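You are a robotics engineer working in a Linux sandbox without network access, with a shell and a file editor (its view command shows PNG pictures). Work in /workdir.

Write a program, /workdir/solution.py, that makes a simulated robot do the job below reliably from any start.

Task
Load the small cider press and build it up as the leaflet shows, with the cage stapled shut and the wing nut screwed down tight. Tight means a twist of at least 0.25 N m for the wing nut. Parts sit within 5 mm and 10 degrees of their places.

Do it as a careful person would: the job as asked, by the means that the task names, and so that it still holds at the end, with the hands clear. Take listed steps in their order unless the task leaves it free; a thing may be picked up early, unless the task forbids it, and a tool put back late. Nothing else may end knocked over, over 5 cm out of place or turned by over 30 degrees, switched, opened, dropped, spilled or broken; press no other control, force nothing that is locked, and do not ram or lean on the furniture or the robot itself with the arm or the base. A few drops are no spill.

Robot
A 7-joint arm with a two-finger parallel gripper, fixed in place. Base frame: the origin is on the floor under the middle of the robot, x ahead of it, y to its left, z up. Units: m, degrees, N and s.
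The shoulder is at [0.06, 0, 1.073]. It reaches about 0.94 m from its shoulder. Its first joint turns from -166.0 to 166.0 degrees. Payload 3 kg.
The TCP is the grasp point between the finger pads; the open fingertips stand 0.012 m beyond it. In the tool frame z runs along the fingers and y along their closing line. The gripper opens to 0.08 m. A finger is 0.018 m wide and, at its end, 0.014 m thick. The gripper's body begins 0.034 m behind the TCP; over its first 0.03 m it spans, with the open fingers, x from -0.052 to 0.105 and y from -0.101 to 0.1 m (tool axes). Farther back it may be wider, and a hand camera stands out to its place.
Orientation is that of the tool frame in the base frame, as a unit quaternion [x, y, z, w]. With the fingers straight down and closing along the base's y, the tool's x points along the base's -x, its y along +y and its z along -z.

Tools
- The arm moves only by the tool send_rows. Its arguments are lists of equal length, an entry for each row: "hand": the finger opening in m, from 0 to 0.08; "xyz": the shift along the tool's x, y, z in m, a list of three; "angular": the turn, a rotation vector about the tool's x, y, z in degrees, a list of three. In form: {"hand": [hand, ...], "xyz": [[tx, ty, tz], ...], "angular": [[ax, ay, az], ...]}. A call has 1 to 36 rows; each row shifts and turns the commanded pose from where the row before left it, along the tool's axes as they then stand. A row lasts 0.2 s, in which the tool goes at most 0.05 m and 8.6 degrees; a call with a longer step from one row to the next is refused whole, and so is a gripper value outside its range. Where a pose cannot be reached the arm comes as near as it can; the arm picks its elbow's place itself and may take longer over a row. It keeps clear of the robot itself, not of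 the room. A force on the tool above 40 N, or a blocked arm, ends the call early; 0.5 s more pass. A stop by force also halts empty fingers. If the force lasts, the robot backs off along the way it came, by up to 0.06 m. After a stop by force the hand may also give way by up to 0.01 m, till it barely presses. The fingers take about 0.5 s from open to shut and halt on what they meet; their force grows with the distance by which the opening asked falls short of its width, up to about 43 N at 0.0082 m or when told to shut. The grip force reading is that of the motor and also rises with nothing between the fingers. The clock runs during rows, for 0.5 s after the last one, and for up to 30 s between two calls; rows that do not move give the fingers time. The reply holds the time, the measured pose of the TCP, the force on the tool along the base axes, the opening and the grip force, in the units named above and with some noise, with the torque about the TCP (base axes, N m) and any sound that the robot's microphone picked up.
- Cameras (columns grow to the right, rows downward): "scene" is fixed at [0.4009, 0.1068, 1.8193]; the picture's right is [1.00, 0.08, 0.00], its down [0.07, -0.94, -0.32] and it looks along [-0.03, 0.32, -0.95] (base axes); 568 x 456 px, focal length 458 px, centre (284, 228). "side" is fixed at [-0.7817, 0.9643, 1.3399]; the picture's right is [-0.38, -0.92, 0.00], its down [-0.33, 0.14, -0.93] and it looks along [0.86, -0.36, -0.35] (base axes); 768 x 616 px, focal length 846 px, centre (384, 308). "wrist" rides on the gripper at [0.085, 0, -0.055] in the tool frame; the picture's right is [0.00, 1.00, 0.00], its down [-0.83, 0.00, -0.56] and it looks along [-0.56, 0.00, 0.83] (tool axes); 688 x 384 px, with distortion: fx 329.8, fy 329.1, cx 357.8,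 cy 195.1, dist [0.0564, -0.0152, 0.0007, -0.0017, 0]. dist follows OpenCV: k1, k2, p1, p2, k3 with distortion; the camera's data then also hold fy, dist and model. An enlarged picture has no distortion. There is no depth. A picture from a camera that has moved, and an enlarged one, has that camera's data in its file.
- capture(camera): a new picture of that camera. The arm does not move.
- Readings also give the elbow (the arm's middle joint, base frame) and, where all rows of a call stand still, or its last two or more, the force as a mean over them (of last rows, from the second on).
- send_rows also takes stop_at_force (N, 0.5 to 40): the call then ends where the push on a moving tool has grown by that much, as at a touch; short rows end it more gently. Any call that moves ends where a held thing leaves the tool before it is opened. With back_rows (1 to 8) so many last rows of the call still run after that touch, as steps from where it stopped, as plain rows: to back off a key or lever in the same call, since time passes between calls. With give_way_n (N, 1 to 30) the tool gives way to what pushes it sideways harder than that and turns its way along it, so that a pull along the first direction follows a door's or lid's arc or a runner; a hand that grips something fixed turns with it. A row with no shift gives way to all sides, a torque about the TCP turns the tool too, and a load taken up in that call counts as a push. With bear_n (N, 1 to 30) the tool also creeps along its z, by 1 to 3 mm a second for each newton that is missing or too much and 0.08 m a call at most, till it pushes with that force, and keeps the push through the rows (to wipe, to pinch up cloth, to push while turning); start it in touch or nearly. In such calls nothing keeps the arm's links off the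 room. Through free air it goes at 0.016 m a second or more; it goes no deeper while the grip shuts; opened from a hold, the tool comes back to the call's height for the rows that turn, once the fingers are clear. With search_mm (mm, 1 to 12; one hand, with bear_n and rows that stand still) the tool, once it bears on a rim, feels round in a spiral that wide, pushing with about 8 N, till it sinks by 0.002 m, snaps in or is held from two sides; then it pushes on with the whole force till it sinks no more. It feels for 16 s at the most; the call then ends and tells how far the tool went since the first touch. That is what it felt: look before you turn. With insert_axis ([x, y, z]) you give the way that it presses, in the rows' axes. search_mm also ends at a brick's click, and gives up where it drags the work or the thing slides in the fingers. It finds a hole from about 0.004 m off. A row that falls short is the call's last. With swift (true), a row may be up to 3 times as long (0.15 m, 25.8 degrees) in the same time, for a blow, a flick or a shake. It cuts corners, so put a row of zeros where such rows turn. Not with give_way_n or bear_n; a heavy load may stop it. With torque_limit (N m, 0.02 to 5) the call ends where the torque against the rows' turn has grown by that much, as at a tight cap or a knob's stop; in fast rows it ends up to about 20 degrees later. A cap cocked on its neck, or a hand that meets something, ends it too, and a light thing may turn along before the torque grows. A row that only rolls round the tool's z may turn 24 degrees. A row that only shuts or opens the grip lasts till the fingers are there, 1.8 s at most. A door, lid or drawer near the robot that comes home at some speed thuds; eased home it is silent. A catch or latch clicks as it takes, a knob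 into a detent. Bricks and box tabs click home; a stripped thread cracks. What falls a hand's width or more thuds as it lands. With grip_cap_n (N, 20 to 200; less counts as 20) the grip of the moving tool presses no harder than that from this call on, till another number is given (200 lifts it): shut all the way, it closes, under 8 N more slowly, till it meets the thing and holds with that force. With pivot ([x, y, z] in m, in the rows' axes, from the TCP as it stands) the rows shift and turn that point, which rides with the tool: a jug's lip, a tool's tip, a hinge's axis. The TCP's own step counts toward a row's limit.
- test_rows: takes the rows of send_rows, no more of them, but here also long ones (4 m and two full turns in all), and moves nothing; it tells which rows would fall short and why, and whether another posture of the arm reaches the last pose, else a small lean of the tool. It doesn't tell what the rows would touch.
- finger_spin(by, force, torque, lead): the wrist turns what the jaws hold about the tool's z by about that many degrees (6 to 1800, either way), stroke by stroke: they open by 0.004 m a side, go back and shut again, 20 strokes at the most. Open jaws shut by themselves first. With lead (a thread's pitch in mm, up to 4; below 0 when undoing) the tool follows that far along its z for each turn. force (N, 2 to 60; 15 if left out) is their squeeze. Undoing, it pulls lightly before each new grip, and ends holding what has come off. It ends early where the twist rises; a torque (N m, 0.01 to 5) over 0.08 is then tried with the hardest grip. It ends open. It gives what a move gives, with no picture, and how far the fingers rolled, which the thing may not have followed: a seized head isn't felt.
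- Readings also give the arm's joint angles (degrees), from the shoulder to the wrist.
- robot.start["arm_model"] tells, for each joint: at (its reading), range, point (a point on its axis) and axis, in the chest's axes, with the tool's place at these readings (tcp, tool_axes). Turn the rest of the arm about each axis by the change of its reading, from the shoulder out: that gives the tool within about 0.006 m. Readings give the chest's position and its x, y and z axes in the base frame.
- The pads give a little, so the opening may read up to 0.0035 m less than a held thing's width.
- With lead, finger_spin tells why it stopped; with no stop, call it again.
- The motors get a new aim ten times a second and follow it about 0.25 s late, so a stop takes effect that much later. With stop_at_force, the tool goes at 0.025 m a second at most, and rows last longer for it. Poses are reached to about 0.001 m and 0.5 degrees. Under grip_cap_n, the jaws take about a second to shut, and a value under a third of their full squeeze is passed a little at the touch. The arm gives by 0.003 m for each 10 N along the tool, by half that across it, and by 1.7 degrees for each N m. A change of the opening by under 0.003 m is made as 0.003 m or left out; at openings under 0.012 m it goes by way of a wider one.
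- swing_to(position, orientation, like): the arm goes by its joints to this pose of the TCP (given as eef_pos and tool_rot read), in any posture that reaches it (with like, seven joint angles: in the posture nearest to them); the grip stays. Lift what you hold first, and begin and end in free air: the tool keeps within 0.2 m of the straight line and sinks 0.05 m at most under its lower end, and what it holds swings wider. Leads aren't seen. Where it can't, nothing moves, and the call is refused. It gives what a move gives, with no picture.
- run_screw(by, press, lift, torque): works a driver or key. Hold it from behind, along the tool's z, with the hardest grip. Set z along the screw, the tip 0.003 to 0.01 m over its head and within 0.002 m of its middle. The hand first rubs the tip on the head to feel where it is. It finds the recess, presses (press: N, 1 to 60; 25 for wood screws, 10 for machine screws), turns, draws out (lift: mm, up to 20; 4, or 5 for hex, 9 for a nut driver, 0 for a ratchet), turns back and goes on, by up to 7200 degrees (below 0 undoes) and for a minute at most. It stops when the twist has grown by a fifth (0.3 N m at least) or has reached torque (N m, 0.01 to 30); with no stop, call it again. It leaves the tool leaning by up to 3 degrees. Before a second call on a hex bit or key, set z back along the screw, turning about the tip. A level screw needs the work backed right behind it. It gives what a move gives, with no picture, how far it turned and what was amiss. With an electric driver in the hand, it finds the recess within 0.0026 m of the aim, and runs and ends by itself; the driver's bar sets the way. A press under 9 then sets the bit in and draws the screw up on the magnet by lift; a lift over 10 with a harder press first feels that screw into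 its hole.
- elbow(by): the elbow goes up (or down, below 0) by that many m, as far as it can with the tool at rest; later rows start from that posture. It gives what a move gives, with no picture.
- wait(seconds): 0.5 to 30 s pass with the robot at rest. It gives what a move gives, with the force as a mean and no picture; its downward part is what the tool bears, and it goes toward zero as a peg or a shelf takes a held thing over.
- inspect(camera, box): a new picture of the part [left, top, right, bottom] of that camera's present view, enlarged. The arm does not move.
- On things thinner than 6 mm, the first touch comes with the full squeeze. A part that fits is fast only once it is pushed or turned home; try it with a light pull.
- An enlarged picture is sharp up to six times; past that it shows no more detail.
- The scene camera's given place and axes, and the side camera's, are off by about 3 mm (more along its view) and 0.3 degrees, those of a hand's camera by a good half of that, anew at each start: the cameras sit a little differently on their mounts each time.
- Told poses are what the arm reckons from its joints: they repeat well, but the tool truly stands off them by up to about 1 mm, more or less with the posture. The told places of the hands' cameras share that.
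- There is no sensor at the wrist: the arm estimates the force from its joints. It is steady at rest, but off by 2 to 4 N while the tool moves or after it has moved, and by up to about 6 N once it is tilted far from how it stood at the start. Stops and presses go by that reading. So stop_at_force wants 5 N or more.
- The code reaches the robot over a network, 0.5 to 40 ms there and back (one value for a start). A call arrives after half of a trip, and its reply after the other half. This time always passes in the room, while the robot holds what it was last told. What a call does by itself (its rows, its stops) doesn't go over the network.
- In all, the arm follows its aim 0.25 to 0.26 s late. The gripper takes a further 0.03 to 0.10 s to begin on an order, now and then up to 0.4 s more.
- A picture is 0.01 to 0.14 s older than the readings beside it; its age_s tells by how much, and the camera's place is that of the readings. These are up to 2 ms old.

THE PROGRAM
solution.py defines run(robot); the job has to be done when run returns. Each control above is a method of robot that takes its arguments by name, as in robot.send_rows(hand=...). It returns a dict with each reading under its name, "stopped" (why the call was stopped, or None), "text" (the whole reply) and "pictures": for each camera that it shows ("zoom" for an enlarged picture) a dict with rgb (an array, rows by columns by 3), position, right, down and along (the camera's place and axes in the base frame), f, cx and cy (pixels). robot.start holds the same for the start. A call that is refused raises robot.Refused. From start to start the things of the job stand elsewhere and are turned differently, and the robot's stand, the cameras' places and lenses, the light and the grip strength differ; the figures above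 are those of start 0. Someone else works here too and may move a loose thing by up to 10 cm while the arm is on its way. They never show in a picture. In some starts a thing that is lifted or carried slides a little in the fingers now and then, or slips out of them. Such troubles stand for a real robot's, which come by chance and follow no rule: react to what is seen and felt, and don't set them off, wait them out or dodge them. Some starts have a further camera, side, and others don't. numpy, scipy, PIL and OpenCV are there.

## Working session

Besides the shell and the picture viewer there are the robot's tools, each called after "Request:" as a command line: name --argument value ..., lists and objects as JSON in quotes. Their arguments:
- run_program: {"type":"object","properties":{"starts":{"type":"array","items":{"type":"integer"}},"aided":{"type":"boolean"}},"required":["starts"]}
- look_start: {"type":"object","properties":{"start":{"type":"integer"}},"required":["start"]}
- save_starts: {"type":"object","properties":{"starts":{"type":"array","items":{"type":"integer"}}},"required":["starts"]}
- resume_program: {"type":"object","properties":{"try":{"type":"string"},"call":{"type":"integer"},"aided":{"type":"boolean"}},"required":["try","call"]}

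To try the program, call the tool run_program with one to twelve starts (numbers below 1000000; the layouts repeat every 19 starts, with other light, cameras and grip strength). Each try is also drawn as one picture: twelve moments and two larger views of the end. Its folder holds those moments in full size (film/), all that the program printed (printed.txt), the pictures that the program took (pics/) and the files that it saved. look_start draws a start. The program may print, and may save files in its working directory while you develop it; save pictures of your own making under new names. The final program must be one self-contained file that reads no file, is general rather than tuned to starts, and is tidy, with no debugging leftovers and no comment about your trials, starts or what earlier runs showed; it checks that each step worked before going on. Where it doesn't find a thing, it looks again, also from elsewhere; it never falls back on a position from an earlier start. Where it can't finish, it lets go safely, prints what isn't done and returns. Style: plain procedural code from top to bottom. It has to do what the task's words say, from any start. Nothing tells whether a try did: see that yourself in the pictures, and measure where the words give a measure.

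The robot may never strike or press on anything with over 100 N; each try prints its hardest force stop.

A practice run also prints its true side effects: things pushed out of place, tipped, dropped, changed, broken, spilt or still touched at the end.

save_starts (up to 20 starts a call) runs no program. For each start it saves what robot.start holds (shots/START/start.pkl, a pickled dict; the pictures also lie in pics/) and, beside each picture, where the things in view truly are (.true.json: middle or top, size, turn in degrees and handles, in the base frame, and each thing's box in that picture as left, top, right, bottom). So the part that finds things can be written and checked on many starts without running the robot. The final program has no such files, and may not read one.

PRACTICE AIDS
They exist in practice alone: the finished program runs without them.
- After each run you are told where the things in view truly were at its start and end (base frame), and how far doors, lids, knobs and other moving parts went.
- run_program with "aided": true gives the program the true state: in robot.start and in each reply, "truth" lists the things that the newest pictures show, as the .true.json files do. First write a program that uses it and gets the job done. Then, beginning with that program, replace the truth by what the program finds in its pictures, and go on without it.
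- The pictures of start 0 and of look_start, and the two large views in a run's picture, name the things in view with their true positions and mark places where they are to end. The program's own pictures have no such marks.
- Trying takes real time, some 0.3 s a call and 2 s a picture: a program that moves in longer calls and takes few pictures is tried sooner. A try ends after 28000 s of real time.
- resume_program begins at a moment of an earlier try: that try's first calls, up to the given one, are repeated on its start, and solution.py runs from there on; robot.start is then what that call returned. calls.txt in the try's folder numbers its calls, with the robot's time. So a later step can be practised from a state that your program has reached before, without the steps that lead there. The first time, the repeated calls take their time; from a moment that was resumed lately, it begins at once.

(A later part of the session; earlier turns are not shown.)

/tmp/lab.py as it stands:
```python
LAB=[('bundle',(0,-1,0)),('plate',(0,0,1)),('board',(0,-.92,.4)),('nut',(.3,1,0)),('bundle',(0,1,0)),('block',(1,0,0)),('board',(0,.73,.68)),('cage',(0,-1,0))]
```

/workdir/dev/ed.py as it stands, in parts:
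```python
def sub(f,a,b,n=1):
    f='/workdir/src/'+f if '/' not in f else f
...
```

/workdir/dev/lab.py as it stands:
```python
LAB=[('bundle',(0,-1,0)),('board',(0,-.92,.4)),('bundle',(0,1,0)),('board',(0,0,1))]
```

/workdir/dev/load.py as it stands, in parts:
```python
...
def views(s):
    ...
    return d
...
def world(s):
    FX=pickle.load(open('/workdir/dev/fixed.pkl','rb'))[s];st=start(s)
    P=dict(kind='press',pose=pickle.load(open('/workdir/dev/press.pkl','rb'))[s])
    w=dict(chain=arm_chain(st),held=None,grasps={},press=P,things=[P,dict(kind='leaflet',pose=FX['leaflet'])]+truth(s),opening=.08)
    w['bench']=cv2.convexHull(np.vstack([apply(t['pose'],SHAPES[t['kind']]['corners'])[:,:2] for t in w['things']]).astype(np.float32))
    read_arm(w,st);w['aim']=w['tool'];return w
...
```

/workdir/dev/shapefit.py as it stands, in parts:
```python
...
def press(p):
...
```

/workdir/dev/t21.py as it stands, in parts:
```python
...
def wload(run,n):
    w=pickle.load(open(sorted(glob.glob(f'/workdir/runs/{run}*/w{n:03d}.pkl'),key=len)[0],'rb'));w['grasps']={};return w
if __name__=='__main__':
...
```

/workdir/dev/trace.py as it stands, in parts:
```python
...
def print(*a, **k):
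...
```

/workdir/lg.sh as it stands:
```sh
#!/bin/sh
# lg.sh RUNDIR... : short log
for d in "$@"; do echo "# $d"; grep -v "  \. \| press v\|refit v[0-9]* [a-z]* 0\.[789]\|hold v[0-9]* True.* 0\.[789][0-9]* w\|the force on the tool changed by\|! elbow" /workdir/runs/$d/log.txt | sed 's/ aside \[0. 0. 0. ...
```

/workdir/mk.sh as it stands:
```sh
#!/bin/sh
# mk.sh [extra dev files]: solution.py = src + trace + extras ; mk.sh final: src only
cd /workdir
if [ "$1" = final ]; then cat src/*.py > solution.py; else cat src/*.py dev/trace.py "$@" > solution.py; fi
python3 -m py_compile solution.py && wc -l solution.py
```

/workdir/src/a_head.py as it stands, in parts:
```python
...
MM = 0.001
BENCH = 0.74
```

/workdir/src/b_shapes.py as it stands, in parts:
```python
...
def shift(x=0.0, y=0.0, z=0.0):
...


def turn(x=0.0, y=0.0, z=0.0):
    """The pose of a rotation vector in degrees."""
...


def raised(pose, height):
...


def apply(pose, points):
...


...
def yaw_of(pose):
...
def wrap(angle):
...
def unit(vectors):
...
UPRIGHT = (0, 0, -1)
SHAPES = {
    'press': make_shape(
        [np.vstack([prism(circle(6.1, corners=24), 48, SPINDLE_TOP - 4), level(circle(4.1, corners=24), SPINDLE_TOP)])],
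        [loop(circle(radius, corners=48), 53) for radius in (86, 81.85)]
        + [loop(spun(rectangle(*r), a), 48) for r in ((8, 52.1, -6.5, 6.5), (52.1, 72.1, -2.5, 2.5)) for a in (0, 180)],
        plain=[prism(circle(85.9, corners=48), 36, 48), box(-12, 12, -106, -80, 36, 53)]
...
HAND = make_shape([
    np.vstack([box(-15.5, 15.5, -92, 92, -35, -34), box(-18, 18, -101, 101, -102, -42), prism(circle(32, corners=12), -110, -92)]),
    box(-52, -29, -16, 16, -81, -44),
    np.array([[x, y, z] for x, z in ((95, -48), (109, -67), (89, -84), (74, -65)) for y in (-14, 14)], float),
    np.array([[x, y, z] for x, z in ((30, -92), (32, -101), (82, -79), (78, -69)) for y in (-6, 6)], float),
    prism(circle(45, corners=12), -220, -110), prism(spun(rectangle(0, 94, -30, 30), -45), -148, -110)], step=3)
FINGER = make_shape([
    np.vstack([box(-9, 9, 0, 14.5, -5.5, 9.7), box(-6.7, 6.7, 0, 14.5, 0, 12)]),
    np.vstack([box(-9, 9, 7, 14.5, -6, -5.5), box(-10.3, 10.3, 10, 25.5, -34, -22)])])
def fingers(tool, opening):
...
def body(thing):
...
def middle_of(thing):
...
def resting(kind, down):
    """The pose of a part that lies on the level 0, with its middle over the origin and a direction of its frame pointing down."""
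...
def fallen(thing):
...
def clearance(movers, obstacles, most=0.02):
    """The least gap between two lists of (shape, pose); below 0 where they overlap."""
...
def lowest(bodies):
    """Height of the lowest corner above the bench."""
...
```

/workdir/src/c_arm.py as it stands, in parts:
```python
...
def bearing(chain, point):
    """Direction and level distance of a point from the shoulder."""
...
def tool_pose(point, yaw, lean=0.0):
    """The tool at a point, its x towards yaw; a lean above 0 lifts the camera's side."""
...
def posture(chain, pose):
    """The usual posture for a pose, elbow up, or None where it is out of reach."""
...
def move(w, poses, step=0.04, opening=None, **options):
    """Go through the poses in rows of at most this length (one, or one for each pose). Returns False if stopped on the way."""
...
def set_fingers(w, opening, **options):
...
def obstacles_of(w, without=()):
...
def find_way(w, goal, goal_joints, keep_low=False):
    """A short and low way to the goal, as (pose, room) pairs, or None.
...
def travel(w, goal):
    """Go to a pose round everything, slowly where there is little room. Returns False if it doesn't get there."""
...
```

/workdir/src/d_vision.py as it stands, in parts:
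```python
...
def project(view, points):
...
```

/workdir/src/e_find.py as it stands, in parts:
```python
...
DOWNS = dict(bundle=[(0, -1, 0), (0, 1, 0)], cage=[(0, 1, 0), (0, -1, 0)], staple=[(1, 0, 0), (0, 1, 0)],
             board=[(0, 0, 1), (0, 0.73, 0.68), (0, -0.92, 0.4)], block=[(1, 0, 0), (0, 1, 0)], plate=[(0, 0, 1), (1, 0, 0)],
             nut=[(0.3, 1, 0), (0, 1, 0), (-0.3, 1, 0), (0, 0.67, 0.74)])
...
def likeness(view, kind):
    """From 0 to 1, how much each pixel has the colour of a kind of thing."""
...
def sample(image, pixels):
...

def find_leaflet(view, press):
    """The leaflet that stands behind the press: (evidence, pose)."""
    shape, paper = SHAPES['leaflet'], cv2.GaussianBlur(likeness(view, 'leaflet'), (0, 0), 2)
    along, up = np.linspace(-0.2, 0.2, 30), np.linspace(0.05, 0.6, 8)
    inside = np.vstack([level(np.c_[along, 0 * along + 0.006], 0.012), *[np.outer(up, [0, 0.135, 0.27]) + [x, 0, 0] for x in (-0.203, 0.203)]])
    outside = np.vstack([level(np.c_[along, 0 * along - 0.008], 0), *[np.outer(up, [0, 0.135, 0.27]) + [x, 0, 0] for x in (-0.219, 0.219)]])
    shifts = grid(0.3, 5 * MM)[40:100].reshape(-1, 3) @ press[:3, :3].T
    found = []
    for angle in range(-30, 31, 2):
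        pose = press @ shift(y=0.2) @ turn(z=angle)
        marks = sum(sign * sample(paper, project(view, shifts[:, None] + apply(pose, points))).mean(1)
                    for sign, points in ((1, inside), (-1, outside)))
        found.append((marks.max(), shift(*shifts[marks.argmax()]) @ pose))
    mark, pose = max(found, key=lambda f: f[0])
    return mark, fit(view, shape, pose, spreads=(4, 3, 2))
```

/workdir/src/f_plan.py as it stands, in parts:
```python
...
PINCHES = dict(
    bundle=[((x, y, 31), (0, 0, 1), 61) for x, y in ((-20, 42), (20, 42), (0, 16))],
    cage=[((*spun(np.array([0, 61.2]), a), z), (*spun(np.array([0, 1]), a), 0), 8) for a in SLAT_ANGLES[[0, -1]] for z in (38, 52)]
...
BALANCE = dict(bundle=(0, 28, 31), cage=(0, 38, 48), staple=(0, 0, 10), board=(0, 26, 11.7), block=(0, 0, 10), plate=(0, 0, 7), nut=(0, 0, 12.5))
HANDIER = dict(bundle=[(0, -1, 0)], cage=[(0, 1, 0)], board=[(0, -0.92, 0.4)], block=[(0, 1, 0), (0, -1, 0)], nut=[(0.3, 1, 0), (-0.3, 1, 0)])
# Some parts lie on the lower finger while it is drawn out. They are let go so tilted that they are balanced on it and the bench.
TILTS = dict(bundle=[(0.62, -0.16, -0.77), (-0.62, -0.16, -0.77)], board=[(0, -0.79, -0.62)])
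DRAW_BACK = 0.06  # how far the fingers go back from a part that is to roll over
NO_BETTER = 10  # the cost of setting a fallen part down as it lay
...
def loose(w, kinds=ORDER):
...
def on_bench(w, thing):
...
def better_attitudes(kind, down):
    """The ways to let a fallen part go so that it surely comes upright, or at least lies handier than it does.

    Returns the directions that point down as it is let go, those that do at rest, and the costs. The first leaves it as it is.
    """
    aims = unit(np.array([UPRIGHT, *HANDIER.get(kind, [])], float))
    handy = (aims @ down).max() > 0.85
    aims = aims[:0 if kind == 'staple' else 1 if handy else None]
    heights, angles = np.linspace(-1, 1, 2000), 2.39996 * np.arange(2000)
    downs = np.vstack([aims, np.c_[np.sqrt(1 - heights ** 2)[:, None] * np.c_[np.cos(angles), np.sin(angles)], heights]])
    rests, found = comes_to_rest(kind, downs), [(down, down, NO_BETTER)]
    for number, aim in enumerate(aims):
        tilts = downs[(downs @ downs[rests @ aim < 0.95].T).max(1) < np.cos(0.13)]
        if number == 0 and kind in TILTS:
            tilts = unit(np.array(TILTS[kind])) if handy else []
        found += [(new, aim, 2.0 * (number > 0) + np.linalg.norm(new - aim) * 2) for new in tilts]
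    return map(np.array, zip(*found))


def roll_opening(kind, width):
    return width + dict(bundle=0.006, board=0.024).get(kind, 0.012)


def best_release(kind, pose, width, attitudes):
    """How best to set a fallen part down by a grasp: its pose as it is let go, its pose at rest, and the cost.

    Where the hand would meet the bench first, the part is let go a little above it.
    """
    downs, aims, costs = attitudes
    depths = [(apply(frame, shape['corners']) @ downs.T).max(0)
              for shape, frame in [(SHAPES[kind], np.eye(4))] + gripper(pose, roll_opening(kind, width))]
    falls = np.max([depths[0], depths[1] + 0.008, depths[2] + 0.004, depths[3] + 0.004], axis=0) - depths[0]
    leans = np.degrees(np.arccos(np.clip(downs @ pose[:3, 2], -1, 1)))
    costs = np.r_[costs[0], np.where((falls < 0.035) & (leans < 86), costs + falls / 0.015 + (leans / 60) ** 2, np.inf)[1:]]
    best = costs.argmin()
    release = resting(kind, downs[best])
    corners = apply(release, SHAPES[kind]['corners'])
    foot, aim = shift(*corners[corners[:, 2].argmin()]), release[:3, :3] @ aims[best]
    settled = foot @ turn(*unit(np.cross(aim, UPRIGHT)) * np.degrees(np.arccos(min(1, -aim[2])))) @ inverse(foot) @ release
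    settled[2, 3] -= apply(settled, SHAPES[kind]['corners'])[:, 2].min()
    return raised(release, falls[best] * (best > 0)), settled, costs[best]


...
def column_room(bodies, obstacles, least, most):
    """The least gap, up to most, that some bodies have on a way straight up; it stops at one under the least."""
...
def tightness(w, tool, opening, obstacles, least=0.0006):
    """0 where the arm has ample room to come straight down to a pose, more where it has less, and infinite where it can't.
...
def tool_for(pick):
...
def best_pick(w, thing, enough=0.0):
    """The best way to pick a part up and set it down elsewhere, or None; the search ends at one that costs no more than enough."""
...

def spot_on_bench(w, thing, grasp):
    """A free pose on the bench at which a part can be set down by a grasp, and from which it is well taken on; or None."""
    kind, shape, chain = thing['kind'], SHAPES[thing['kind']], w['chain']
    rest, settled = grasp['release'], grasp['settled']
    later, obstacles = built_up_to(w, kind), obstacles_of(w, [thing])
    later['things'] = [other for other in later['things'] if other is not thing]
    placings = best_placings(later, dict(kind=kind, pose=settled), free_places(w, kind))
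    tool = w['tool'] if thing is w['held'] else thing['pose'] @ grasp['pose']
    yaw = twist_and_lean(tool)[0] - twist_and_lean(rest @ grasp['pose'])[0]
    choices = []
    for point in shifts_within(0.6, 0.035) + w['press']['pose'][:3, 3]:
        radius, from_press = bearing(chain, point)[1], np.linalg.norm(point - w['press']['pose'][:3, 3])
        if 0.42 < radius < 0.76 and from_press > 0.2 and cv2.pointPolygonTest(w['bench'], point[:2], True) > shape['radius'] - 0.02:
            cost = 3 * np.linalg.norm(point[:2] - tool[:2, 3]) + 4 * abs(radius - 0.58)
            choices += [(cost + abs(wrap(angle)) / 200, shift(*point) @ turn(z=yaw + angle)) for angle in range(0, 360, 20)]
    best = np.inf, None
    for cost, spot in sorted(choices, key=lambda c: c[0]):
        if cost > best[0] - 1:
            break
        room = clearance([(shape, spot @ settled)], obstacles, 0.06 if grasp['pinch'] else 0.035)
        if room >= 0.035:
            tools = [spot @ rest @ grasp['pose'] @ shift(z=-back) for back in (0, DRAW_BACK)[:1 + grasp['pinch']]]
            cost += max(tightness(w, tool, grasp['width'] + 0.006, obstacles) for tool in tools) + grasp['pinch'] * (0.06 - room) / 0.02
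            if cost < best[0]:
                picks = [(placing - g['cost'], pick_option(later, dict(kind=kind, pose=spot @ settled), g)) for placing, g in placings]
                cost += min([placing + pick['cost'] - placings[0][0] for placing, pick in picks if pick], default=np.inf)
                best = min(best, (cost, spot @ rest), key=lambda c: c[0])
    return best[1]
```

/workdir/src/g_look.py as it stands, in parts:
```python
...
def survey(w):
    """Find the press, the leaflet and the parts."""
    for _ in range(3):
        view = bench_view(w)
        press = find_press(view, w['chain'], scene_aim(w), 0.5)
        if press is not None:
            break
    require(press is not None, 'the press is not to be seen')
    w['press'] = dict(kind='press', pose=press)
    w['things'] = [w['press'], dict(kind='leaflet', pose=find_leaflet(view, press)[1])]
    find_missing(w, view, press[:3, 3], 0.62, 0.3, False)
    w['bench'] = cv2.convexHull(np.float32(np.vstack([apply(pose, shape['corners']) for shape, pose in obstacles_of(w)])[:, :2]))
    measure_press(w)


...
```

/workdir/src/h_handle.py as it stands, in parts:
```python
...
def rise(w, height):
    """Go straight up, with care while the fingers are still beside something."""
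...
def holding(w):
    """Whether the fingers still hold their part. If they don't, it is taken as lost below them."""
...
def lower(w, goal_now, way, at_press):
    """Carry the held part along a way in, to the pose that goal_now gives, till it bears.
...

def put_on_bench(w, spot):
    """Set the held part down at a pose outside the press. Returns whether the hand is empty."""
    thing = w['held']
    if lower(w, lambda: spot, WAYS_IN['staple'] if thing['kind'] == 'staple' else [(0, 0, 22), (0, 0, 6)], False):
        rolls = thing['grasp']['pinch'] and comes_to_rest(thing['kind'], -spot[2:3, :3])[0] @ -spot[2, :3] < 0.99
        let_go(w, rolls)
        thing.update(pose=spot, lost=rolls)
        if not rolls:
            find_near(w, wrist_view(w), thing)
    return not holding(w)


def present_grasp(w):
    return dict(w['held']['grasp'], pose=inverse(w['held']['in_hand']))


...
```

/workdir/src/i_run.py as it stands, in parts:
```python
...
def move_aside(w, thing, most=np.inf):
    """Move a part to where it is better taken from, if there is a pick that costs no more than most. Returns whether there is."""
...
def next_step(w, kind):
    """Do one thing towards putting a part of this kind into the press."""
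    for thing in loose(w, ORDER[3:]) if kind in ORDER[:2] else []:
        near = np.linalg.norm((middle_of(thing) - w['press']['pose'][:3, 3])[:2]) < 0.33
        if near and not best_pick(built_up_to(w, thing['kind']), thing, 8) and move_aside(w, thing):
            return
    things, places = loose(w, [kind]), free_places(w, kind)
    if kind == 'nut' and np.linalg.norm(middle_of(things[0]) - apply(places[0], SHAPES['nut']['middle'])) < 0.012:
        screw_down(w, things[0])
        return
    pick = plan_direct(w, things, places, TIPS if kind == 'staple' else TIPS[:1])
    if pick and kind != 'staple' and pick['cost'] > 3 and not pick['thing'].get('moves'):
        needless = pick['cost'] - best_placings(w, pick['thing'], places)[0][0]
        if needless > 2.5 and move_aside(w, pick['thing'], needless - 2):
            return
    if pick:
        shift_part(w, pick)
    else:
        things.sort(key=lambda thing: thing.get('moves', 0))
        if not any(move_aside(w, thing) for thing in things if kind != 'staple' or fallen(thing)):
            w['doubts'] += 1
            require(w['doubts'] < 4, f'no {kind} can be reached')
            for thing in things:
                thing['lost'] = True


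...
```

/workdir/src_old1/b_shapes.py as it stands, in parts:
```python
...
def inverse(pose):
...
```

View /workdir/a.png

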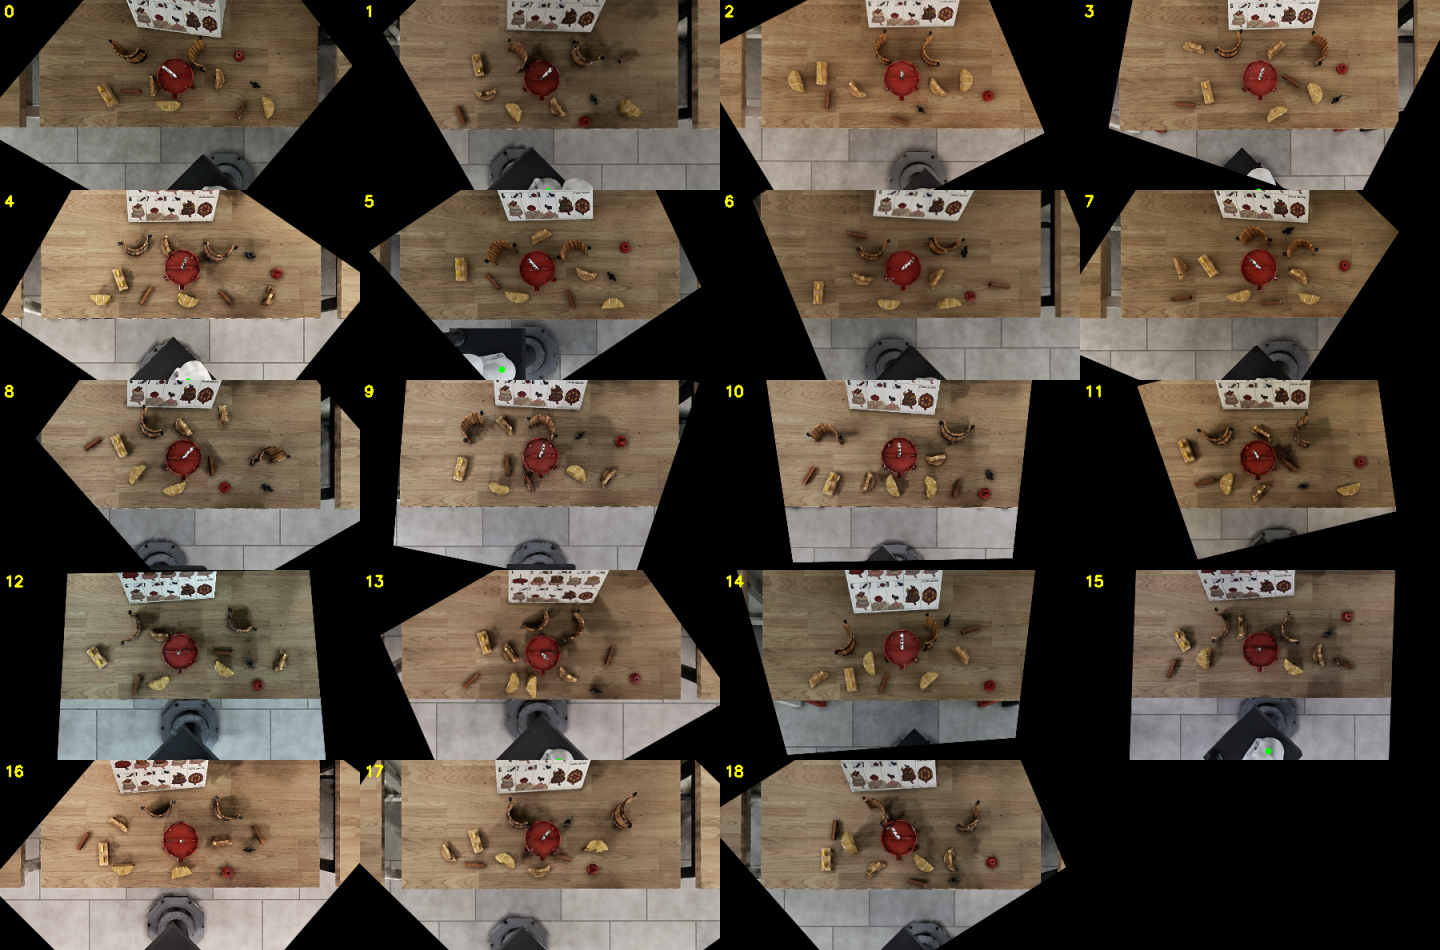

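```bash
cd /workdir && export OMP_NUM_THREADS=1 OPENBLAS_NUM_THREADS=1 && cat > dev/t33.py <<'E'
exec(open('/workdir/dev/load.py').read())
np.set_printoptions(precision=2,suppress=True,linewidth=200)
for s in (5,15,1,0,8,16,2):
    w=world(s);P=w['press']['pose'];print('layout',s,(apply(inverse(P),w['chain']['points'][0])*1000).round())
    for tilt in (90,75):
      for side in (1,-1):
        for yaw in (-30,0,30):
            row=''
            for x in np.arange(-.6,.61,.05):
                # tool z along +y of press, closing line vertical
                T=P@shift(x,-.25,.031)@turn(z=yaw)@turn(x=tilt)@turn(z=90+side*90)@turn(x=180)
                q=posture(w['chain'],T);q2=posture(w['chain'],raised(T,.1))
                wr=apply(T,[0,0,-.207]);r=np.hypot(*wr[:2])
                row+=' . ' if q is None or q2 is None else ('%2d '%(r*100) if r>.3 else ' x ')
            print(tilt,'%2d %3d'%(side,yaw),row)
print(w['chain']['limits'])
E
python3 dev/t33.py | head -60
```

```text
layout 5 [-190. -500.  333.]
90  1 -30  .  .  .  .  .  .  .  .  .  .  .  .  .  .  . 30 35 40 45 50 55 60 65 70 74 
90  1   0  .  .  .  .  .  .  .  .  .  .  .  .  . 30 35 40 45 50 55 60 65 70 75 80  . 
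90  1  30  .  .  .  .  .  .  .  .  .  .  . 31 36 40 45 50 55 60 65 70 75  .  .  .  . 
90 -1 -30  .  .  .  .  .  .  .  .  .  .  .  .  .  .  .  .  .  .  .  .  .  .  .  .  . 
90 -1   0  .  .  .  .  .  .  .  .  .  .  .  .  .  .  .  .  .  .  .  .  .  .  .  .  . 
90 -1  30  .  .  .  .  .  .  .  .  .  .  .  . 36 40 45 50 55  .  .  .  .  .  .  .  . 
75  1 -30  .  .  .  .  .  .  .  .  .  .  .  .  .  .  . 30 35 40 45 50 55 60 65 70 75 
75  1   0  .  .  .  .  .  .  .  .  .  .  .  .  . 30 35 40 45 50 55 60 65 70 75 80  . 
75  1  30  .  .  .  .  .  .  .  .  .  .  .  . 35 40 45 50 55 60 65 70 75 80  .  .  . 
75 -1 -30  .  .  .  .  .  .  .  .  .  .  .  .  .  .  .  .  .  .  .  .  .  .  .  .  . 
75 -1   0  .  .  .  .  .  .  .  .  .  .  .  .  .  .  .  .  .  .  .  .  .  .  .  .  . 
75 -1  30  .  .  .  .  .  .  .  .  .  .  .  . 35 40 45 50  .  .  .  .  .  .  .  .  . 
layout 15 [  42. -508.  333.]
90  1 -30  . 66 61 56 51 46 42 37 32  x  x  x  .  .  .  .  .  .  .  x 32 36 41 46 51 
90  1   0 60 55 50 45 41 36 31  x  x  .  .  .  .  .  .  .  .  x 31 36 41 45 50 55 60 
90  1  30 51 46 41 36 32  x  x  .  .  .  .  .  .  .  .  x 32 37 42 46 51 56 61 66 71 
90 -1 -30  . 66 61 56 51 46 42 37 32  x  x  x  .  .  .  .  .  .  .  .  .  .  .  .  . 
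90 -1   0 60 55 50 45 41 36 31  x  x  .  .  .  .  .  .  .  .  .  .  .  .  .  .  .  . 
90 -1  30 51 46 41 36 32  x  x  .  .  .  .  .  .  .  .  .  . 37 42 46 51 56  .  .  . 
75  1 -30 71 66 61 56 51 46 41 37 32  x  x  .  .  .  .  .  .  .  .  x 32 37 41 46 51 
75  1   0 60 55 50 46 41 36 31  x  x  .  .  .  .  .  .  .  .  . 31 36 41 46 50 55 60 
75  1  30 51 46 41 37 32  x  x  .  .  .  .  .  .  .  .  . 32 37 41 46 51 56 61 66 71 
75 -1 -30 71 66 61 56 51 46 41 37 32  x  x  .  .  .  .  .  .  .  .  .  .  .  .  .  . 
75 -1   0 60 55 50 46 41 36 31  x  x  .  .  .  .  .  .  .  .  .  .  .  .  .  .  .  . 
75 -1  30 51 46 41 37 32  x  x  .  .  .  .  .  .  .  .  .  .  . 41 46 51  .  .  .  . 
layout 1 [  43. -558.  333.]
90  1 -30  . 67 62 57 53 48 43 39 34 30  x  x  .  .  .  .  .  .  .  x 34 38 43 47 52 
90  1   0 61 56 52 47 42 37 33  x  x  x  .  .  .  .  .  .  .  x 33 37 42 47 52 56 61 
90  1  30 52 47 43 38 34  x  x  x  .  .  .  .  .  .  . 30 34 39 43 48 53 57 62 67 72 
90 -1 -30  . 67 62 57 53 48 43 39 34 30  x  x  .  .  .  .  .  .  .  .  .  .  .  .  . 
90 -1   0 61 56 52 47 42 37 33  x  x  x  .  .  .  .  .  .  .  .  .  .  .  .  .  .  . 
90 -1  30 52 47 43 38 34  x  x  x  .  .  .  .  .  .  .  .  .  .  .  .  .  .  .  .  . 
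75  1 -30 72 67 62 57 53 48 43 39 34 30  x  .  .  .  .  .  .  .  . 30 34 39 43 48 53 
75  1   0 61 57 52 47 42 38 33  x  x  .  .  .  .  .  .  .  .  . 33 38 42 47 52 57 61 
75  1  30 53 48 43 39 34 30  x  x  .  .  .  .  .  .  . 30 34 39 43 48 53 57 62 67 72 
75 -1 -30 72 67 62 57 53 48 43 39 34 30  x  .  .  .  .  .  .  .  .  .  .  .  .  .  . 
75 -1   0 61 57 52 47 42 38 33  x  x  .  .  .  .  .  .  .  .  .  .  .  .  .  .  .  . 
75 -1  30 53 48 43 39 34 30  x  x  .  .  .  .  .  .  .  .  .  .  .  .  .  .  .  .  . 
layout 0 [ 192. -607.  333.]
90  1 -30  .  .  .  . 68 64 59 54 50 45 41 37 33 30  x  x  .  .  .  .  .  .  . 36 41 
90  1   0  .  . 67 63 58 53 48 44 39 35 31  x  x  .  .  .  .  .  .  x 31 35 39 44 48 
90  1  30 68 63 58 54 49 45 41 36 33  x  .  .  .  .  .  .  . 30 33 37 41 45 50 54 59 
90 -1 -30  .  .  .  . 68 64 59 54 50 45 41 37 33 30  x  x  .  .  .  .  .  .  .  .  . 
90 -1   0  .  . 67 63 58 53 48 44 39 35 31  x  x  .  .  .  .  .  .  .  .  .  .  .  . 
90 -1  30 68 63 58 54 49 45 41 36 33  x  .  .  .  .  .  .  .  .  .  .  .  .  .  .  . 
75  1 -30  .  .  .  . 68 64 59 54 50 45 41 37 33 30  x  .  .  .  .  .  .  .  . 37 41 
75  1   0  . 72 68 63 58 53 49 44 40 36 32  x  x  .  .  .  .  .  .  . 32 36 40 44 49 
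75  1  30 68 64 59 54 50 45 41 37 33 30  .  .  .  .  .  .  . 30 33 37 41 45 50 54 59 
75 -1 -30  .  .  .  . 68 64 59 54 50 45 41 37 33 30  x  .  .  .  .  .  .  .  .  .  . 
75 -1   0  . 72 68 63 58 53 49 44 40 36 32  x  x  .  .  .  .  .  .  .  .  .  .  .  . 
75 -1  30 68 64 59 54 50 45 41 37 33 30  .  .  .  .  .  .  .  .  .  .  .  .  .  .  . 
layout 8 [   0. -640.  333.]
90  1 -30 75 70 66 61 57 52 48 44 40 37 33 31  x  x  .  .  .  .  .  . 40 43 48 52 56 
90  1   0 64 60 55 51 46 42 38 34 31  x  .  .  .  .  .  x 31 34 38 42 46 51 55 60 64 
90  1  30 56 52 48 43 40  .  .  .  .  .  .  x  x 31 33 37 40 44 48 52 57 61 66 70 75 
90 -1 -30 75 70 66 61 57 52 48 44 40 37 33 31  x  x  .  .  .  .  .  .  .  .  .  .  . 
90 -1   0 64 60 55 51 46 42 38 34 31  x  .  .  .  .  .  .  .  .  .  .  .  .  .  .  . 
90 -1  30 56 52 48 43 40  .  .  .  .  .  .  .  .  .  .  .  .  .  .  .  .  .  .  .  . 
75  1 -30 75 70 66 61 57 52 48 44 40 37 34 31  x  .  .  .  .  .  .  . 40 44 48 52 57 
```

```bash
cd /workdir && cp -r src src_old4 && cat dev/ed.py && cat > /tmp/e1.py <<'E'
import sys; sys.path.insert(0,'/workdir/dev')
from ed import sub
sub('e_find.py','''def find_leaflet(view, press):''','''def find_edge(view, press):
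    """How far before the press the bench ends."""
    distances = np.arange(0.12, 0.45, 0.002)
    points = np.array([[[x, -y, 0] for x in np.linspace(-0.4, 0.4, 80)] for y in distances])
    wood = np.median(sample(likeness(view, 'bench'), project(view, apply(press, points))), axis=1)
    return distances[np.cumsum(wood - wood[:20].mean() / 2).argmax()]


def find_leaflet(view, press):''')
sub('g_look.py','''    w['press'] = dict(kind='press', pose=press)
''','''    w.update(press=dict(kind='press', pose=press), edge=find_edge(view, press))
''')
sub('f_plan.py','''for x, y in ((-20, 42), (20, 42), (0, 16))],''','''for x, y in ((-33, 33), (33, 33), (-33, 19), (33, 19), (0, 42), (0, 18))],''')
sub('f_plan.py','''HANDIER = dict(bundle=[(0, -1, 0)], cage=''','''HANDIER = dict(cage=''')
sub('f_plan.py','''# Some parts lie on the lower finger while it is drawn out. They are let go so tilted that they are balanced on it and the bench.
TILTS = dict(bundle=[(0.62, -0.16, -0.77), (-0.62, -0.16, -0.77)], board=[(0, -0.79, -0.62)])
''','''BOARD_TILT = (0, -0.79, -0.62)  # a board is let go so that it is balanced on the bench and on the lower finger, which is then drawn out
''')
sub('f_plan.py','''aims[:0 if kind == 'staple' else''','''aims[:0 if kind in ('bundle', 'staple') else''')
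sub('f_plan.py','''        if number == 0 and kind in TILTS:
            tilts = unit(np.array(TILTS[kind])) if handy else []
''','''        if number == 0 and kind == 'board':
            tilts = [unit(np.array(BOARD_TILT))] if handy else []
''')
sub('f_plan.py','''    return width + dict(bundle=0.006, board=0.024).get(kind, 0.012)
''','''    return width + (0.024 if kind == 'board' else 0.012)
''')
sub('f_plan.py','''    Where the hand would meet the bench first, the part is let go a little above it.
    """
    downs, aims, costs = attitudes
''','''    Where the hand would meet the bench first, the part is let go a little above it. A bundle
    is stood on the bench's edge, for which its weight has to be well beyond the fingertips.
    """
    beyond = apply(inverse(pose), np.array(BALANCE[kind]) * MM)[2] - FINGER['high'][2]
    if kind == 'bundle' and beyond > 0.012:
        return resting(kind, UPRIGHT), resting(kind, UPRIGHT), max(0, 0.018 - beyond) / 0.004
    downs, aims, costs = attitudes
''')
sub('f_plan.py','''def spot_on_bench(w, thing, grasp):
    """A free pose on the bench at which a part can be set down by a grasp, and from which it is well taken on; or None."""
    kind, shape, chain = thing['kind'], SHAPES[thing['kind']], w['chain']
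    rest, settled = grasp['release'], grasp['settled']
''','''def hangs_over(tool):
    """Whether the hand at a pose reaches below the bench's top."""
    return lowest([(HAND, tool)]) < -0.04


def spot_at_edge(w, thing, grasp):
    """A free pose on the bench's front edge for a bundle that is held by its top and bottom, with the level hand beyond the edge; or None."""
    obstacles, best = obstacles_of(w, [thing]), (np.inf, None)
    for x, roll in product(np.arange(-0.55, 0.56, 0.025), (90, -90)):
        tool = w['press']['pose'] @ shift(x, -w['edge'] - 0.022, SHAPES['bundle']['middle'][2]) @ turn(x=-90) @ turn(z=roll)
        spot, joints = tool @ inverse(grasp['pose']), posture(w['chain'], tool)
        room = clearance([(SHAPES['bundle'], spot)], obstacles, 0.07)
        if room > 0.035 and joints is not None and np.linalg.norm(apply(tool, [0, 0, -0.207])[:2]) > 0.38:
            cost = tightness(w, raised(tool, 0.09), grasp['width'], obstacles) + (0.07 - room) / 0.02 + abs(joints[4]) / 60
            best = min(best, (cost + 2 * np.linalg.norm(tool[:3, 3] - middle_of(thing)), spot), key=lambda b: b[0])
    return best[1]


def spot_on_bench(w, thing, grasp):
    """A free pose on the bench at which a part can be set down by a grasp, and from which it is well taken on; or None."""
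    kind, shape, chain = thing['kind'], SHAPES[thing['kind']], w['chain']
    rest, settled = grasp['release'], grasp['settled']
    if hangs_over(raised(rest, BENCH) @ grasp['pose']):
        return spot_at_edge(w, thing, grasp)
''')
open('/workdir/src/f_plan.py','a').write('''

def plan_push(w, thing):
    """How the fingertips can push a hemmed-in part into the open: the tool's first and last pose, or None."""
    shape, obstacles, middle = SHAPES[thing['kind']], obstacles_of(w, [thing]), middle_of(thing)
    least, best = clearance([(shape, raised(thing['pose'], 0.002))], obstacles, 0.004) - 0.001, (np.inf, None)
    for heading, length in product(range(0, 360, 15), (0.04, 0.08)):
        along = turn(z=heading)[:3, 0]
        way = [[(shape, shift(*distance * along) @ raised(thing['pose'], 0.002))] for distance in np.arange(0.01, length + 0.001, 0.01)]
        inside = apply(inverse(w['press']['pose']), middle + length * along)[1] + w['edge']
        if inside < shape['radius'] + 0.02 or min(clearance(part, obstacles, 0.004) for part in way) < least:
            continue
        crowding = (0.12 - column_room(way[-1], obstacles, 0, 0.12)) / 0.01
        for yaw, lean in product((0, 180, 90, 270, 45, 135, 225, 315), (0, 20, 40, -20)):
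            cost = crowding + abs(lean) / 40 + (yaw % 180 > 0)
            if cost >= best[0]:
                continue
            tool = tool_pose(middle, heading + yaw, lean)
            tool = raised(tool, 0.003 - lowest(fingers(tool, 0)))
            tools = [shift(*-back * along) @ tool for back in np.arange(0.012, shape['radius'] + 0.04, 0.004)]
            first = next((tool for tool in tools[::-1] if clearance(fingers(tool, 0), [body(thing)]) < 0.008), None)
            if first is not None and clearance([(HAND, shift(*0.012 * along) @ first)], [body(thing)]) > 0.003:
                tools = [shift(*distance * along) @ first for distance in (0, length / 2, length + 0.006)]
                cost += max(tightness(w, tools[0], 0, obstacles + [body(thing)]), *(tightness(w, tool, 0, obstacles) for tool in tools[1:]))
                best = min(best, (cost, tools[::2]), key=lambda b: b[0])
    return best[1]
''')
sub('h_handle.py','''def put_on_bench(w, spot):
    """Set the held part down at a pose outside the press. Returns whether the hand is empty."""
    thing = w['held']
    if lower(''','''def put_at_edge(w, tool):
    """Stand the held bundle on the bench's edge. The lower finger feels for that edge, starting from a pose just beyond it."""
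    thing = w['held']
    if not (travel(w, raised(tool, 0.09)) and holding(w)):
        return
    if move(w, [raised(tool, 0.005)], 0.006, stop_at_force=10) and not move(w, [w['aim'] @ shift(z=0.025)], 0.003, stop_at_force=7):
        free = w['aim'] @ shift(z=-0.001)
        move(w, [free, raised(free, -0.006)], 0.002, stop_at_force=6)
        if holding(w):
            thing.update(pose=w['tool'] @ thing['in_hand'], lost=True)
            w['held'] = None
            set_fingers(w, 0.075)
    move(w, [w['aim'] @ shift(z=-0.005 if holding(w) else -0.035)], 0.005, stop_at_force=12)
    rise(w, 0.09)


def put_on_bench(w, spot):
    """Set the held part down at a pose outside the press. Returns whether the hand is empty."""
    thing = w['held']
    if hangs_over(spot @ inverse(thing['in_hand'])):
        put_at_edge(w, spot @ inverse(thing['in_hand']))
    elif lower(''')
sub('h_handle.py','''def present_grasp(w):''','''def push_out(w, thing):
    """Push a part that cannot be gripped where it lies into the open. Returns whether there is a way to."""
    push = plan_push(w, thing) if on_bench(w, thing) else None
    if push is None or not travel(w, raised(push[0], 0.09)):
        return False
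    set_fingers(w, 0)
    if move(w, push[:1], 0.006, stop_at_force=10):
        move(w, push[1:], 0.005, stop_at_force=10)
        move(w, [shift(*0.004 * unit(push[0][:3, 3] - push[1][:3, 3])) @ w['aim']], 0.004)
    rise(w, 0.09)
    set_fingers(w, 0.03)
    thing['lost'] = w['dropped'] = True
    return True


def present_grasp(w):''')
sub('i_run.py','''        if not any(move_aside(w, thing) for thing in things if kind != 'staple' or fallen(thing)):
''','''        things_out = [thing for thing in things if kind != 'staple' or fallen(thing)]
        if not any(move_aside(w, thing) for thing in things_out) and not any(push_out(w, thing) for thing in things_out):
''')
E
python3 /tmp/e1.py && cat dev/t29.py | head -40 && cat > dev/t34.py <<'E'
exec(open('/workdir/dev/load.py').read())
for s in range(19):
    v=views(s)['V']['scene'];w=world(s);print(s,round(find_edge(v,w['press']['pose']),3),end='; ')
E
python3 dev/t34.py
```

```text
def sub(f,a,b,n=1):
    f='/workdir/src/'+f if '/' not in f else f
    s=open(f).read();assert s.count(a)>=1,('MISSING',f,a);assert n==0 or s.count(a)==n,('COUNT',s.count(a),a);open(f,'w').write(s.replace(a,b))
exec(open('/workdir/dev/t21.py').read().split("if __name__")[0])
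w=wload('035_start32',20);rng=np.random.default_rng(0)
for kind in sys.argv[1:]:
  for d in DOWNS[kind]:
    t=loose(w,[kind])[0];old=t['pose'];t['pose']=shift(*middle_of(t)[:2],BENCH)@turn(z=rng.uniform(0,360))@resting(kind,d)
    t0=time.time();p=best_pick(w,t,1.5);t1=time.time();s=p and spot_on_bench(w,t,p['grasp'])
    print(kind,d,p and (round(p['cost'],1),round(p['grasp']['later'],1)),s is not None and s[:3,3],'%.1f %.1f'%(t1-t0,time.time()-t1));t['pose']=old
0 0.232; 1 0.242; 2 0.238; 3 0.244; 4 0.238; 5 0.244; 6 0.236; 7 0.236; 8 0.238; 9 0.23; 10 0.232; 11 0.236; 12 0.242; 13 0.242; 14 0.25; 15 0.236; 16 0.234; 17 0.24; 18 0.242; 
```

```bash
cd /workdir && export OMP_NUM_THREADS=1 OPENBLAS_NUM_THREADS=1 && cat > dev/t34.py <<'E'
exec(open('/workdir/dev/load.py').read())
FX=pickle.load(open('/workdir/dev/fixed.pkl','rb'))
for s in range(19):
    v=views(s)['V']['scene'];print(s,round(find_edge(v,FX[s]['press']),3),round(wrap(yaw_of(FX[s]['press'])+22.5)%45-22.5,1),end='; ')
E
python3 dev/t34.py; sed -i "s/w=dict(chain=arm_chain(st),held=None,/w=dict(edge=.238,chain=arm_chain(st),held=None,/" dev/load.py; sed -i "s/w\['grasps'\]={};return w/w['grasps']={};w.setdefault('edge',.238);return w/" dev/t21.py
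cat > dev/t35.py <<'E'
exec(open('/workdir/dev/t21.py').read().split("if __name__")[0])
rng=np.random.default_rng(int(sys.argv[1]))
for s in map(int,sys.argv[2:]):
  w=world(s)
  for d in DOWNS['bundle']:
    t=loose(w,['bundle'])[rng.integers(2)];old=t['pose'];t['pose']=shift(*middle_of(t)[:2],BENCH)@turn(z=rng.uniform(0,360))@resting('bundle',d)
    t0=time.time();p=best_pick(w,t,1.5);t1=time.time();sp=p and spot_on_bench(w,t,p['grasp']);t2=time.time()
    msg=''
    if sp is not None:
        g=p['grasp'];tool=raised(tool_for(p),.03);w.update(aim=tool,tool=tool,joints=posture(w['chain'],tool),width=g['width'],opening=0,held=t);t['in_hand']=inverse(g['pose'])
        goal=raised(sp@g['pose'],.09 if g['later']<5 else .02);gj=posture(w['chain'],goal)
        way=find_way(w,goal,gj,True);low=way is not None;way=way or find_way(w,goal,gj)
        msg='way %s low %s top %s q %s'%(way and len(way),low,way and round(max(q[2,3] for q,_ in way)-BENCH,2),gj.round())
        w.update(held=None,aim=goal@shift(z=-.035),joints=posture(w['chain'],goal@shift(z=-.035)),opening=.075,width=.075);t['pose']=shift(*middle_of(dict(t,pose=sp))[:2],BENCH)@resting('bundle',UPRIGHT)
        goal=tool_pose(middle_of(t)+[0,0,.2],bearing(w['chain'],middle_of(t))[0]+180,15);way=find_way(w,goal,posture(w['chain'],goal));msg+=' back %s'%(way and len(way))
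    print(s,d,p and (round(p['cost'],1),round(p['grasp']['later'],1),(p['grasp']['pose'][:3,3]/MM).round(),p['grasp']['lean']),sp is not None and apply(inverse(w['press']['pose']),sp[:3,3])[0].round(2),'%.1f %.1f %.1f'%(t1-t0,t2-t1,time.time()-t2),msg);t['pose']=old
E
(python3 dev/t35.py 0 0 1 2 3 4 > /tmp/o1 2>&1 & python3 dev/t35.py 0 5 6 7 8 9 > /tmp/o2 2>&1 &  python3 dev/t35.py 0 10 11 12 13 15 > /tmp/o3 2>&1; wait); cat /tmp/o1 /tmp/o2 /tmp/o3 | sed 's/np.float64//g'
```

```text
0 0.238 -0.0; 1 0.238 -0.0; 2 0.238 -0.2; 3 0.242 0.3; 4 0.24 0.1; 5 0.238 -0.0; 6 0.238 -0.1; 7 0.24 0.1; 8 0.238 -0.2; 9 0.238 -0.0; 10 0.242 -0.3; 11 0.238 0.1; 12 0.238 0.2; 13 0.236 -0.1; 14 0.244 -0.2; 15 0.238 -0.2; 16 0.236 0.1; 17 0.238 0.1; 18 0.24 -0.1; 0 (0, -1, 0) ((1.1), (0.8), array([33., 33., 31.]), 45) 0.47 1.6 0.9 0.5 way 24 low True top 0.12 q [ -23.   26.    3.  149.  114.   86. -175.] back 18
0 (0, 1, 0) ((0.9), (0.6), array([33., 19., 31.]), 38) 0.53 1.4 0.7 0.5 way 20 low True top 0.12 q [ -23.   26.    3.  149.  114.   86. -175.] back 18
1 (0, -1, 0) ((1.1), (0.8), array([-33.,  33.,  31.]), 45) -0.56 1.9 0.6 0.4 way 23 low True top 0.12 q [128.  45.  -3. 107. -97.  84. -27.] back 24
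1 (0, 1, 0) ((0.9), (0.6), array([-33.,  19.,  31.]), 38) -0.47 1.8 0.6 0.3 way 19 low True top 0.12 q [128.  42.  -3. 112. -98.  84. -25.] back 24
2 (0, -1, 0) ((2.0), (1.0), array([33., 35., 31.]), -38) 0.53 1.2 0.8 0.4 way 24 low True top 0.16 q [-118.   31.    3.  136.  109.   84. -168.] back 18
2 (0, 1, 0) ((0.9), (0.6), array([-33.,  19.,  31.]), 38) 0.47 1.4 0.7 0.4 way 26 low True top 0.12 q [-118.   31.    3.  136.  109.   84. -168.] back 18
3 (0, -1, 0) ((1.4), (1.0), array([33., 35., 31.]), -38) 0.38 1.6 0.7 0.4 way 16 low True top 0.16 q [ -33.   27.    3.  144.  104.   87. -172.] back 18
3 (0, 1, 0) ((0.4), 0.0, array([-33.,  19.,  31.]), 52) 0.38 1.3 0.8 0.5 way 49 low True top 0.12 q [-33.  27.   3. 144. 104.  87.   8.] back 24
4 (0, -1, 0) ((1.1), (0.8), array([-33.,  33.,  31.]), 45) -0.46 1.3 0.5 0.3 way 10 low True top 0.12 q [ 126.   35.   -3.  126. -100.   85.  -18.] back 24
4 (0, 1, 0) ((0.9), (0.6), array([33., 19., 31.]), 38) 0.58 2.7 0.6 8.4 way 45 low False top 0.19 q [ -37.   39.    3.  119.   99.   84. -159.] back 18
5 (0, -1, 0) ((1.1), (0.8), array([-33.,  33.,  31.]), 45) 0.34 1.2 0.7 0.3 way 8 low True top 0.12 q [  1.  44.   3. 109.  92.  87.  27.] back 23
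5 (0, 1, 0) ((1.2), (0.1), array([-33.,  19.,  31.]), 45) 0.41 1.4 0.8 3.4 way 42 low True top 0.16 q [  1.  44.   3. 109.  92.  87.  27.] back 23
6 (0, -1, 0) ((1.1), (0.8), array([-33.,  33.,  31.]), 45) -0.28 1.5 0.6 0.3 way 19 low True top 0.12 q [ 118.   31.   -3.  136. -109.   84.  -12.] back 24
6 (0, 1, 0) ((0.9), (0.6), array([-33.,  19.,  31.]), 38) -0.22 2.4 0.7 0.3 way 15 low True top 0.12 q [ 118.   31.   -3.  136. -109.   84.  -12.] back 24
7 (0, -1, 0) ((1.1), (0.8), array([33., 33., 31.]), 45) 0.32 1.6 0.7 8.5 way 36 low False top 0.26 q [ -23.   26.    3.  149.  114.   86. -175.] back 18
7 (0, 1, 0) ((0.9), (0.6), array([-33.,  19.,  31.]), -38) 0.38 1.4 0.7 0.3 way 25 low True top 0.16 q [ -23.   26.    3.  149.  114.   86. -175.] back 18
8 (0, -1, 0) ((1.1), (0.8), array([-33.,  33.,  31.]), 45) -0.36 2.0 0.7 0.4 way 22 low True top 0.12 q [  65.   28.   -3.  144. -118.   85.   -7.] back 25
Traceback (most recent call last):
  File "/workdir/dev/t35.py", line 15, in <module>
    goal=tool_pose(middle_of(t)+[0,0,.2],bearing(w['chain'],middle_of(t))[0]+180,15);way=find_way(w,goal,posture(w['chain'],goal));msg+=' back %s'%(way and len(way))
                                                                                         ~~~~~~~~^^^^^^^^^^^^^^^^^^^^^^^^^^^^^^^^^
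  File "/workdir/src/c_arm.py", line 283, in find_way
    nodes = [(state_of(chain, pose, joints), joints) for pose, joints in ((w['aim'], w['joints']), (goal, goal_joints))]
              ~~~~~~~~^^^^^^^^^^^^^^^^^^^^^
  File "/workdir/src/c_arm.py", line 193, in state_of
    near = 180 + bearing(chain, pose[:3, 3])[0] - joints[6]
                                                  ~~~~~~^^^
TypeError: 'NoneType' object is not subscriptable
10 (0, -1, 0) ((1.1), (0.8), array([-33.,  33.,  31.]), 45) 0.58 1.6 0.6 3.7 way 37 low True top 0.19 q [ -28.   47.    4.  103.  106.   78. -152.] back 18
10 (0, 1, 0) ((0.9), (0.6), array([33., 19., 31.]), 38) 0.58 1.4 0.6 0.3 way 26 low True top 0.12 q [ -28.   47.    4.  103.  106.   78. -152.] back 18
11 (0, -1, 0) ((2.5), (1.4), array([-33.,  33.,  31.]), 38) -0.43 1.6 0.7 0.4 way 23 low True top 0.12 q [ 121.   39.   -4.  119. -104.   82.  -21.] back 24
11 (0, 1, 0) ((0.9), (0.6), array([-33.,  19.,  31.]), 38) -0.37 1.6 0.8 0.3 way 17 low True top 0.12 q [ 121.   39.   -4.  119. -104.   82.  -21.] back 24
12 (0, -1, 0) ((1.1), (0.8), array([33., 33., 31.]), 45) 0.56 2.1 0.6 0.4 way 15 low True top 0.12 q [-29.  34.   3. 130. 107.  83.  15.] back 24
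12 (0, 1, 0) ((0.9), (0.6), array([-33.,  19.,  31.]), 38) 0.56 1.5 0.7 0.3 way 28 low True top 0.12 q [-29.  34.   3. 130. 107.  83.  15.] back 24
13 (0, -1, 0) ((1.1), (0.2), array([33., 33., 31.]), 52) -0.49 2.2 0.6 2.1 way 52 low True top 0.16 q [129.  51.  -4.  96. -96.  83. -33.] back 23
13 (0, 1, 0) ((10.2), (10.0), array([ 0., 18., 31.]), 17) 0.25 1.9 0.2 0.3 way 16 low True top 0.12 q [ 29.  32.   0. 116.  10.  48.  20.] back 7
15 (0, -1, 0) ((1.1), (0.8), array([-33.,  33.,  31.]), 45) -0.58 1.3 0.7 0.3 way 14 low True top 0.12 q [134.  47.  -3. 103. -92.  86. -30.] back 23
15 (0, 1, 0) ((0.9), (0.6), array([33., 19., 31.]), 38) 0.41 2.2 0.7 6.3 way 37 low False top 0.26 q [ -40.   25.    2.  149.   97.   88. -175.] back 18
```

```bash
cd /workdir && python3 - <<'E'
import sys; sys.path.insert(0,'/workdir/dev')
from ed import sub
sub('f_plan.py',''' + (0.07 - room) / 0.02 + abs(joints[4]) / 60''',''' + (0.07 - room) / 0.02''')
sub('f_plan.py','''        spot, joints = tool @ inverse(grasp['pose']), posture(w['chain'], tool)
''','''        spot = tool @ inverse(grasp['pose'])
''')
sub('f_plan.py','''if room > 0.035 and joints is not None and np.linalg.norm(apply(tool, [0, 0, -0.207])[:2]) > 0.38:''','''if room > 0.035 and np.linalg.norm(apply(tool, [0, 0, -0.207])[:2]) > 0.4 and posture(w['chain'], tool) is not None:''')
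E
echo "LAB=[('bundle',(0,-1,0)),('bundle',(0,1,0))]" > dev/lab.py; ./mk.sh dev/lab.py dev/x_drop.py
```

```text
2193 solution.py
```

Request:
run_program --starts '[32]' --aided true

```text
start 32: the program ran to its end; ended at 132 s after 75 calls; force stops 0; side effects: none; picture: runs/045_start32/film.png
truly, at the start (base frame, m): pulp bundle middle [0.187, 0.453, 0.771], turned -153.0 degrees; cage half middle [0.475, 0.581, 0.786], turned 167.0 degrees; cage staple middle [0.209, 0.668, 0.767], turned -28.0 degrees; half-moon board middle [0.265, 0.564, 0.758], turned 82.0 degrees; press block middle [0.039, 0.604, 0.75], turned -94.0 degrees; pulp bundle middle [0.237, 0.384, 0.771], turned 43.0 degrees; cage half middle [0.591, 0.437, 0.786], turned -156.0 degrees; cage staple middle [0.235, 0.718, 0.767], turned -28.0 degrees; half-moon board middle [0.394, 0.282, 0.758], turned 105.0 degrees; press block middle [0.613, 0.206, 0.75], turned -65.0 degrees; pressure plate middle [0.625, 0.034, 0.75], turned 119.0 degrees; wing nut middle [0.444, 0.131, 0.755], turned 124.0 degrees
truly, at the end (base frame, m): pulp bundle middle [0.187, 0.453, 0.771], turned -153.0 degrees; cage half middle [0.475, 0.581, 0.786], turned 167.0 degrees; cage staple middle [0.209, 0.668, 0.767], turned -28.0 degrees; half-moon board middle [0.265, 0.564, 0.758], turned 82.0 degrees; press block middle [0.039, 0.604, 0.75], turned -94.0 degrees; pulp bundle middle [0.638, -0.068, 0.763], turned 48.0 degrees; cage half middle [0.591, 0.437, 0.786], turned -156.0 degrees; cage staple middle [0.235, 0.718, 0.767], turned -28.0 degrees; half-moon board middle [0.394, 0.282, 0.758], turned 105.0 degrees; press block middle [0.613, 0.206, 0.75], turned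 -65.0 degrees; pressure plate middle [0.625, 0.034, 0.75], turned 119.0 degrees; wing nut middle [0.444, 0.131, 0.755], turned 124.0 degrees
Not done: a bundle cannot be set down. Still to be fitted: bundle, cage, staple, board, block, plate, nut.
```

```bash
cd /workdir && W=190 ./lg.sh 045_start32 | grep -v "nut gap\|found v[0-9]* \[\]" | tail -60
```

```text
# 045_start32
20 survey ['pr', 'le', 'pl', 'bu', 'bu', 'ho', 'bo', 'bo', 'ca', 'ca', 'bl', 'bl', 'nu', 'st', 'st'] mount [ 1.5 -0.8 -1.3] [ 0. -0. -0.]
20 LAB topple bundle (0, -1, 0)
20 == pick bundle [0.237, 0.383, 0.771] at [ 0. 31. 52.] lean 0 cost 1.0
38 == look round ['bundle']
41 found v8 [('bundle', [0.53, 0.268, 0.763], -59, None)]
41 LAB lies bundle [ 0. -1. -0.] [0.53, 0.268, 0.763] truth ([0.531, 0.269, 0.763], [0.74, 0.786], 121.0)
41 == pick bundle [0.53, 0.268, 0.763] at [33. 35. 31.] lean -38 cost 1.4
53 == bench [ 0.65 -0.1 ]
59 == bench [ 0.65 -0.1 ]
65 Not done: a bundle cannot be set down. Still to be fitted: bundle, cage, staple, board, block, plate, nut.
65 == bench [ 0.65 -0.1 ]
75 end 132.5
```

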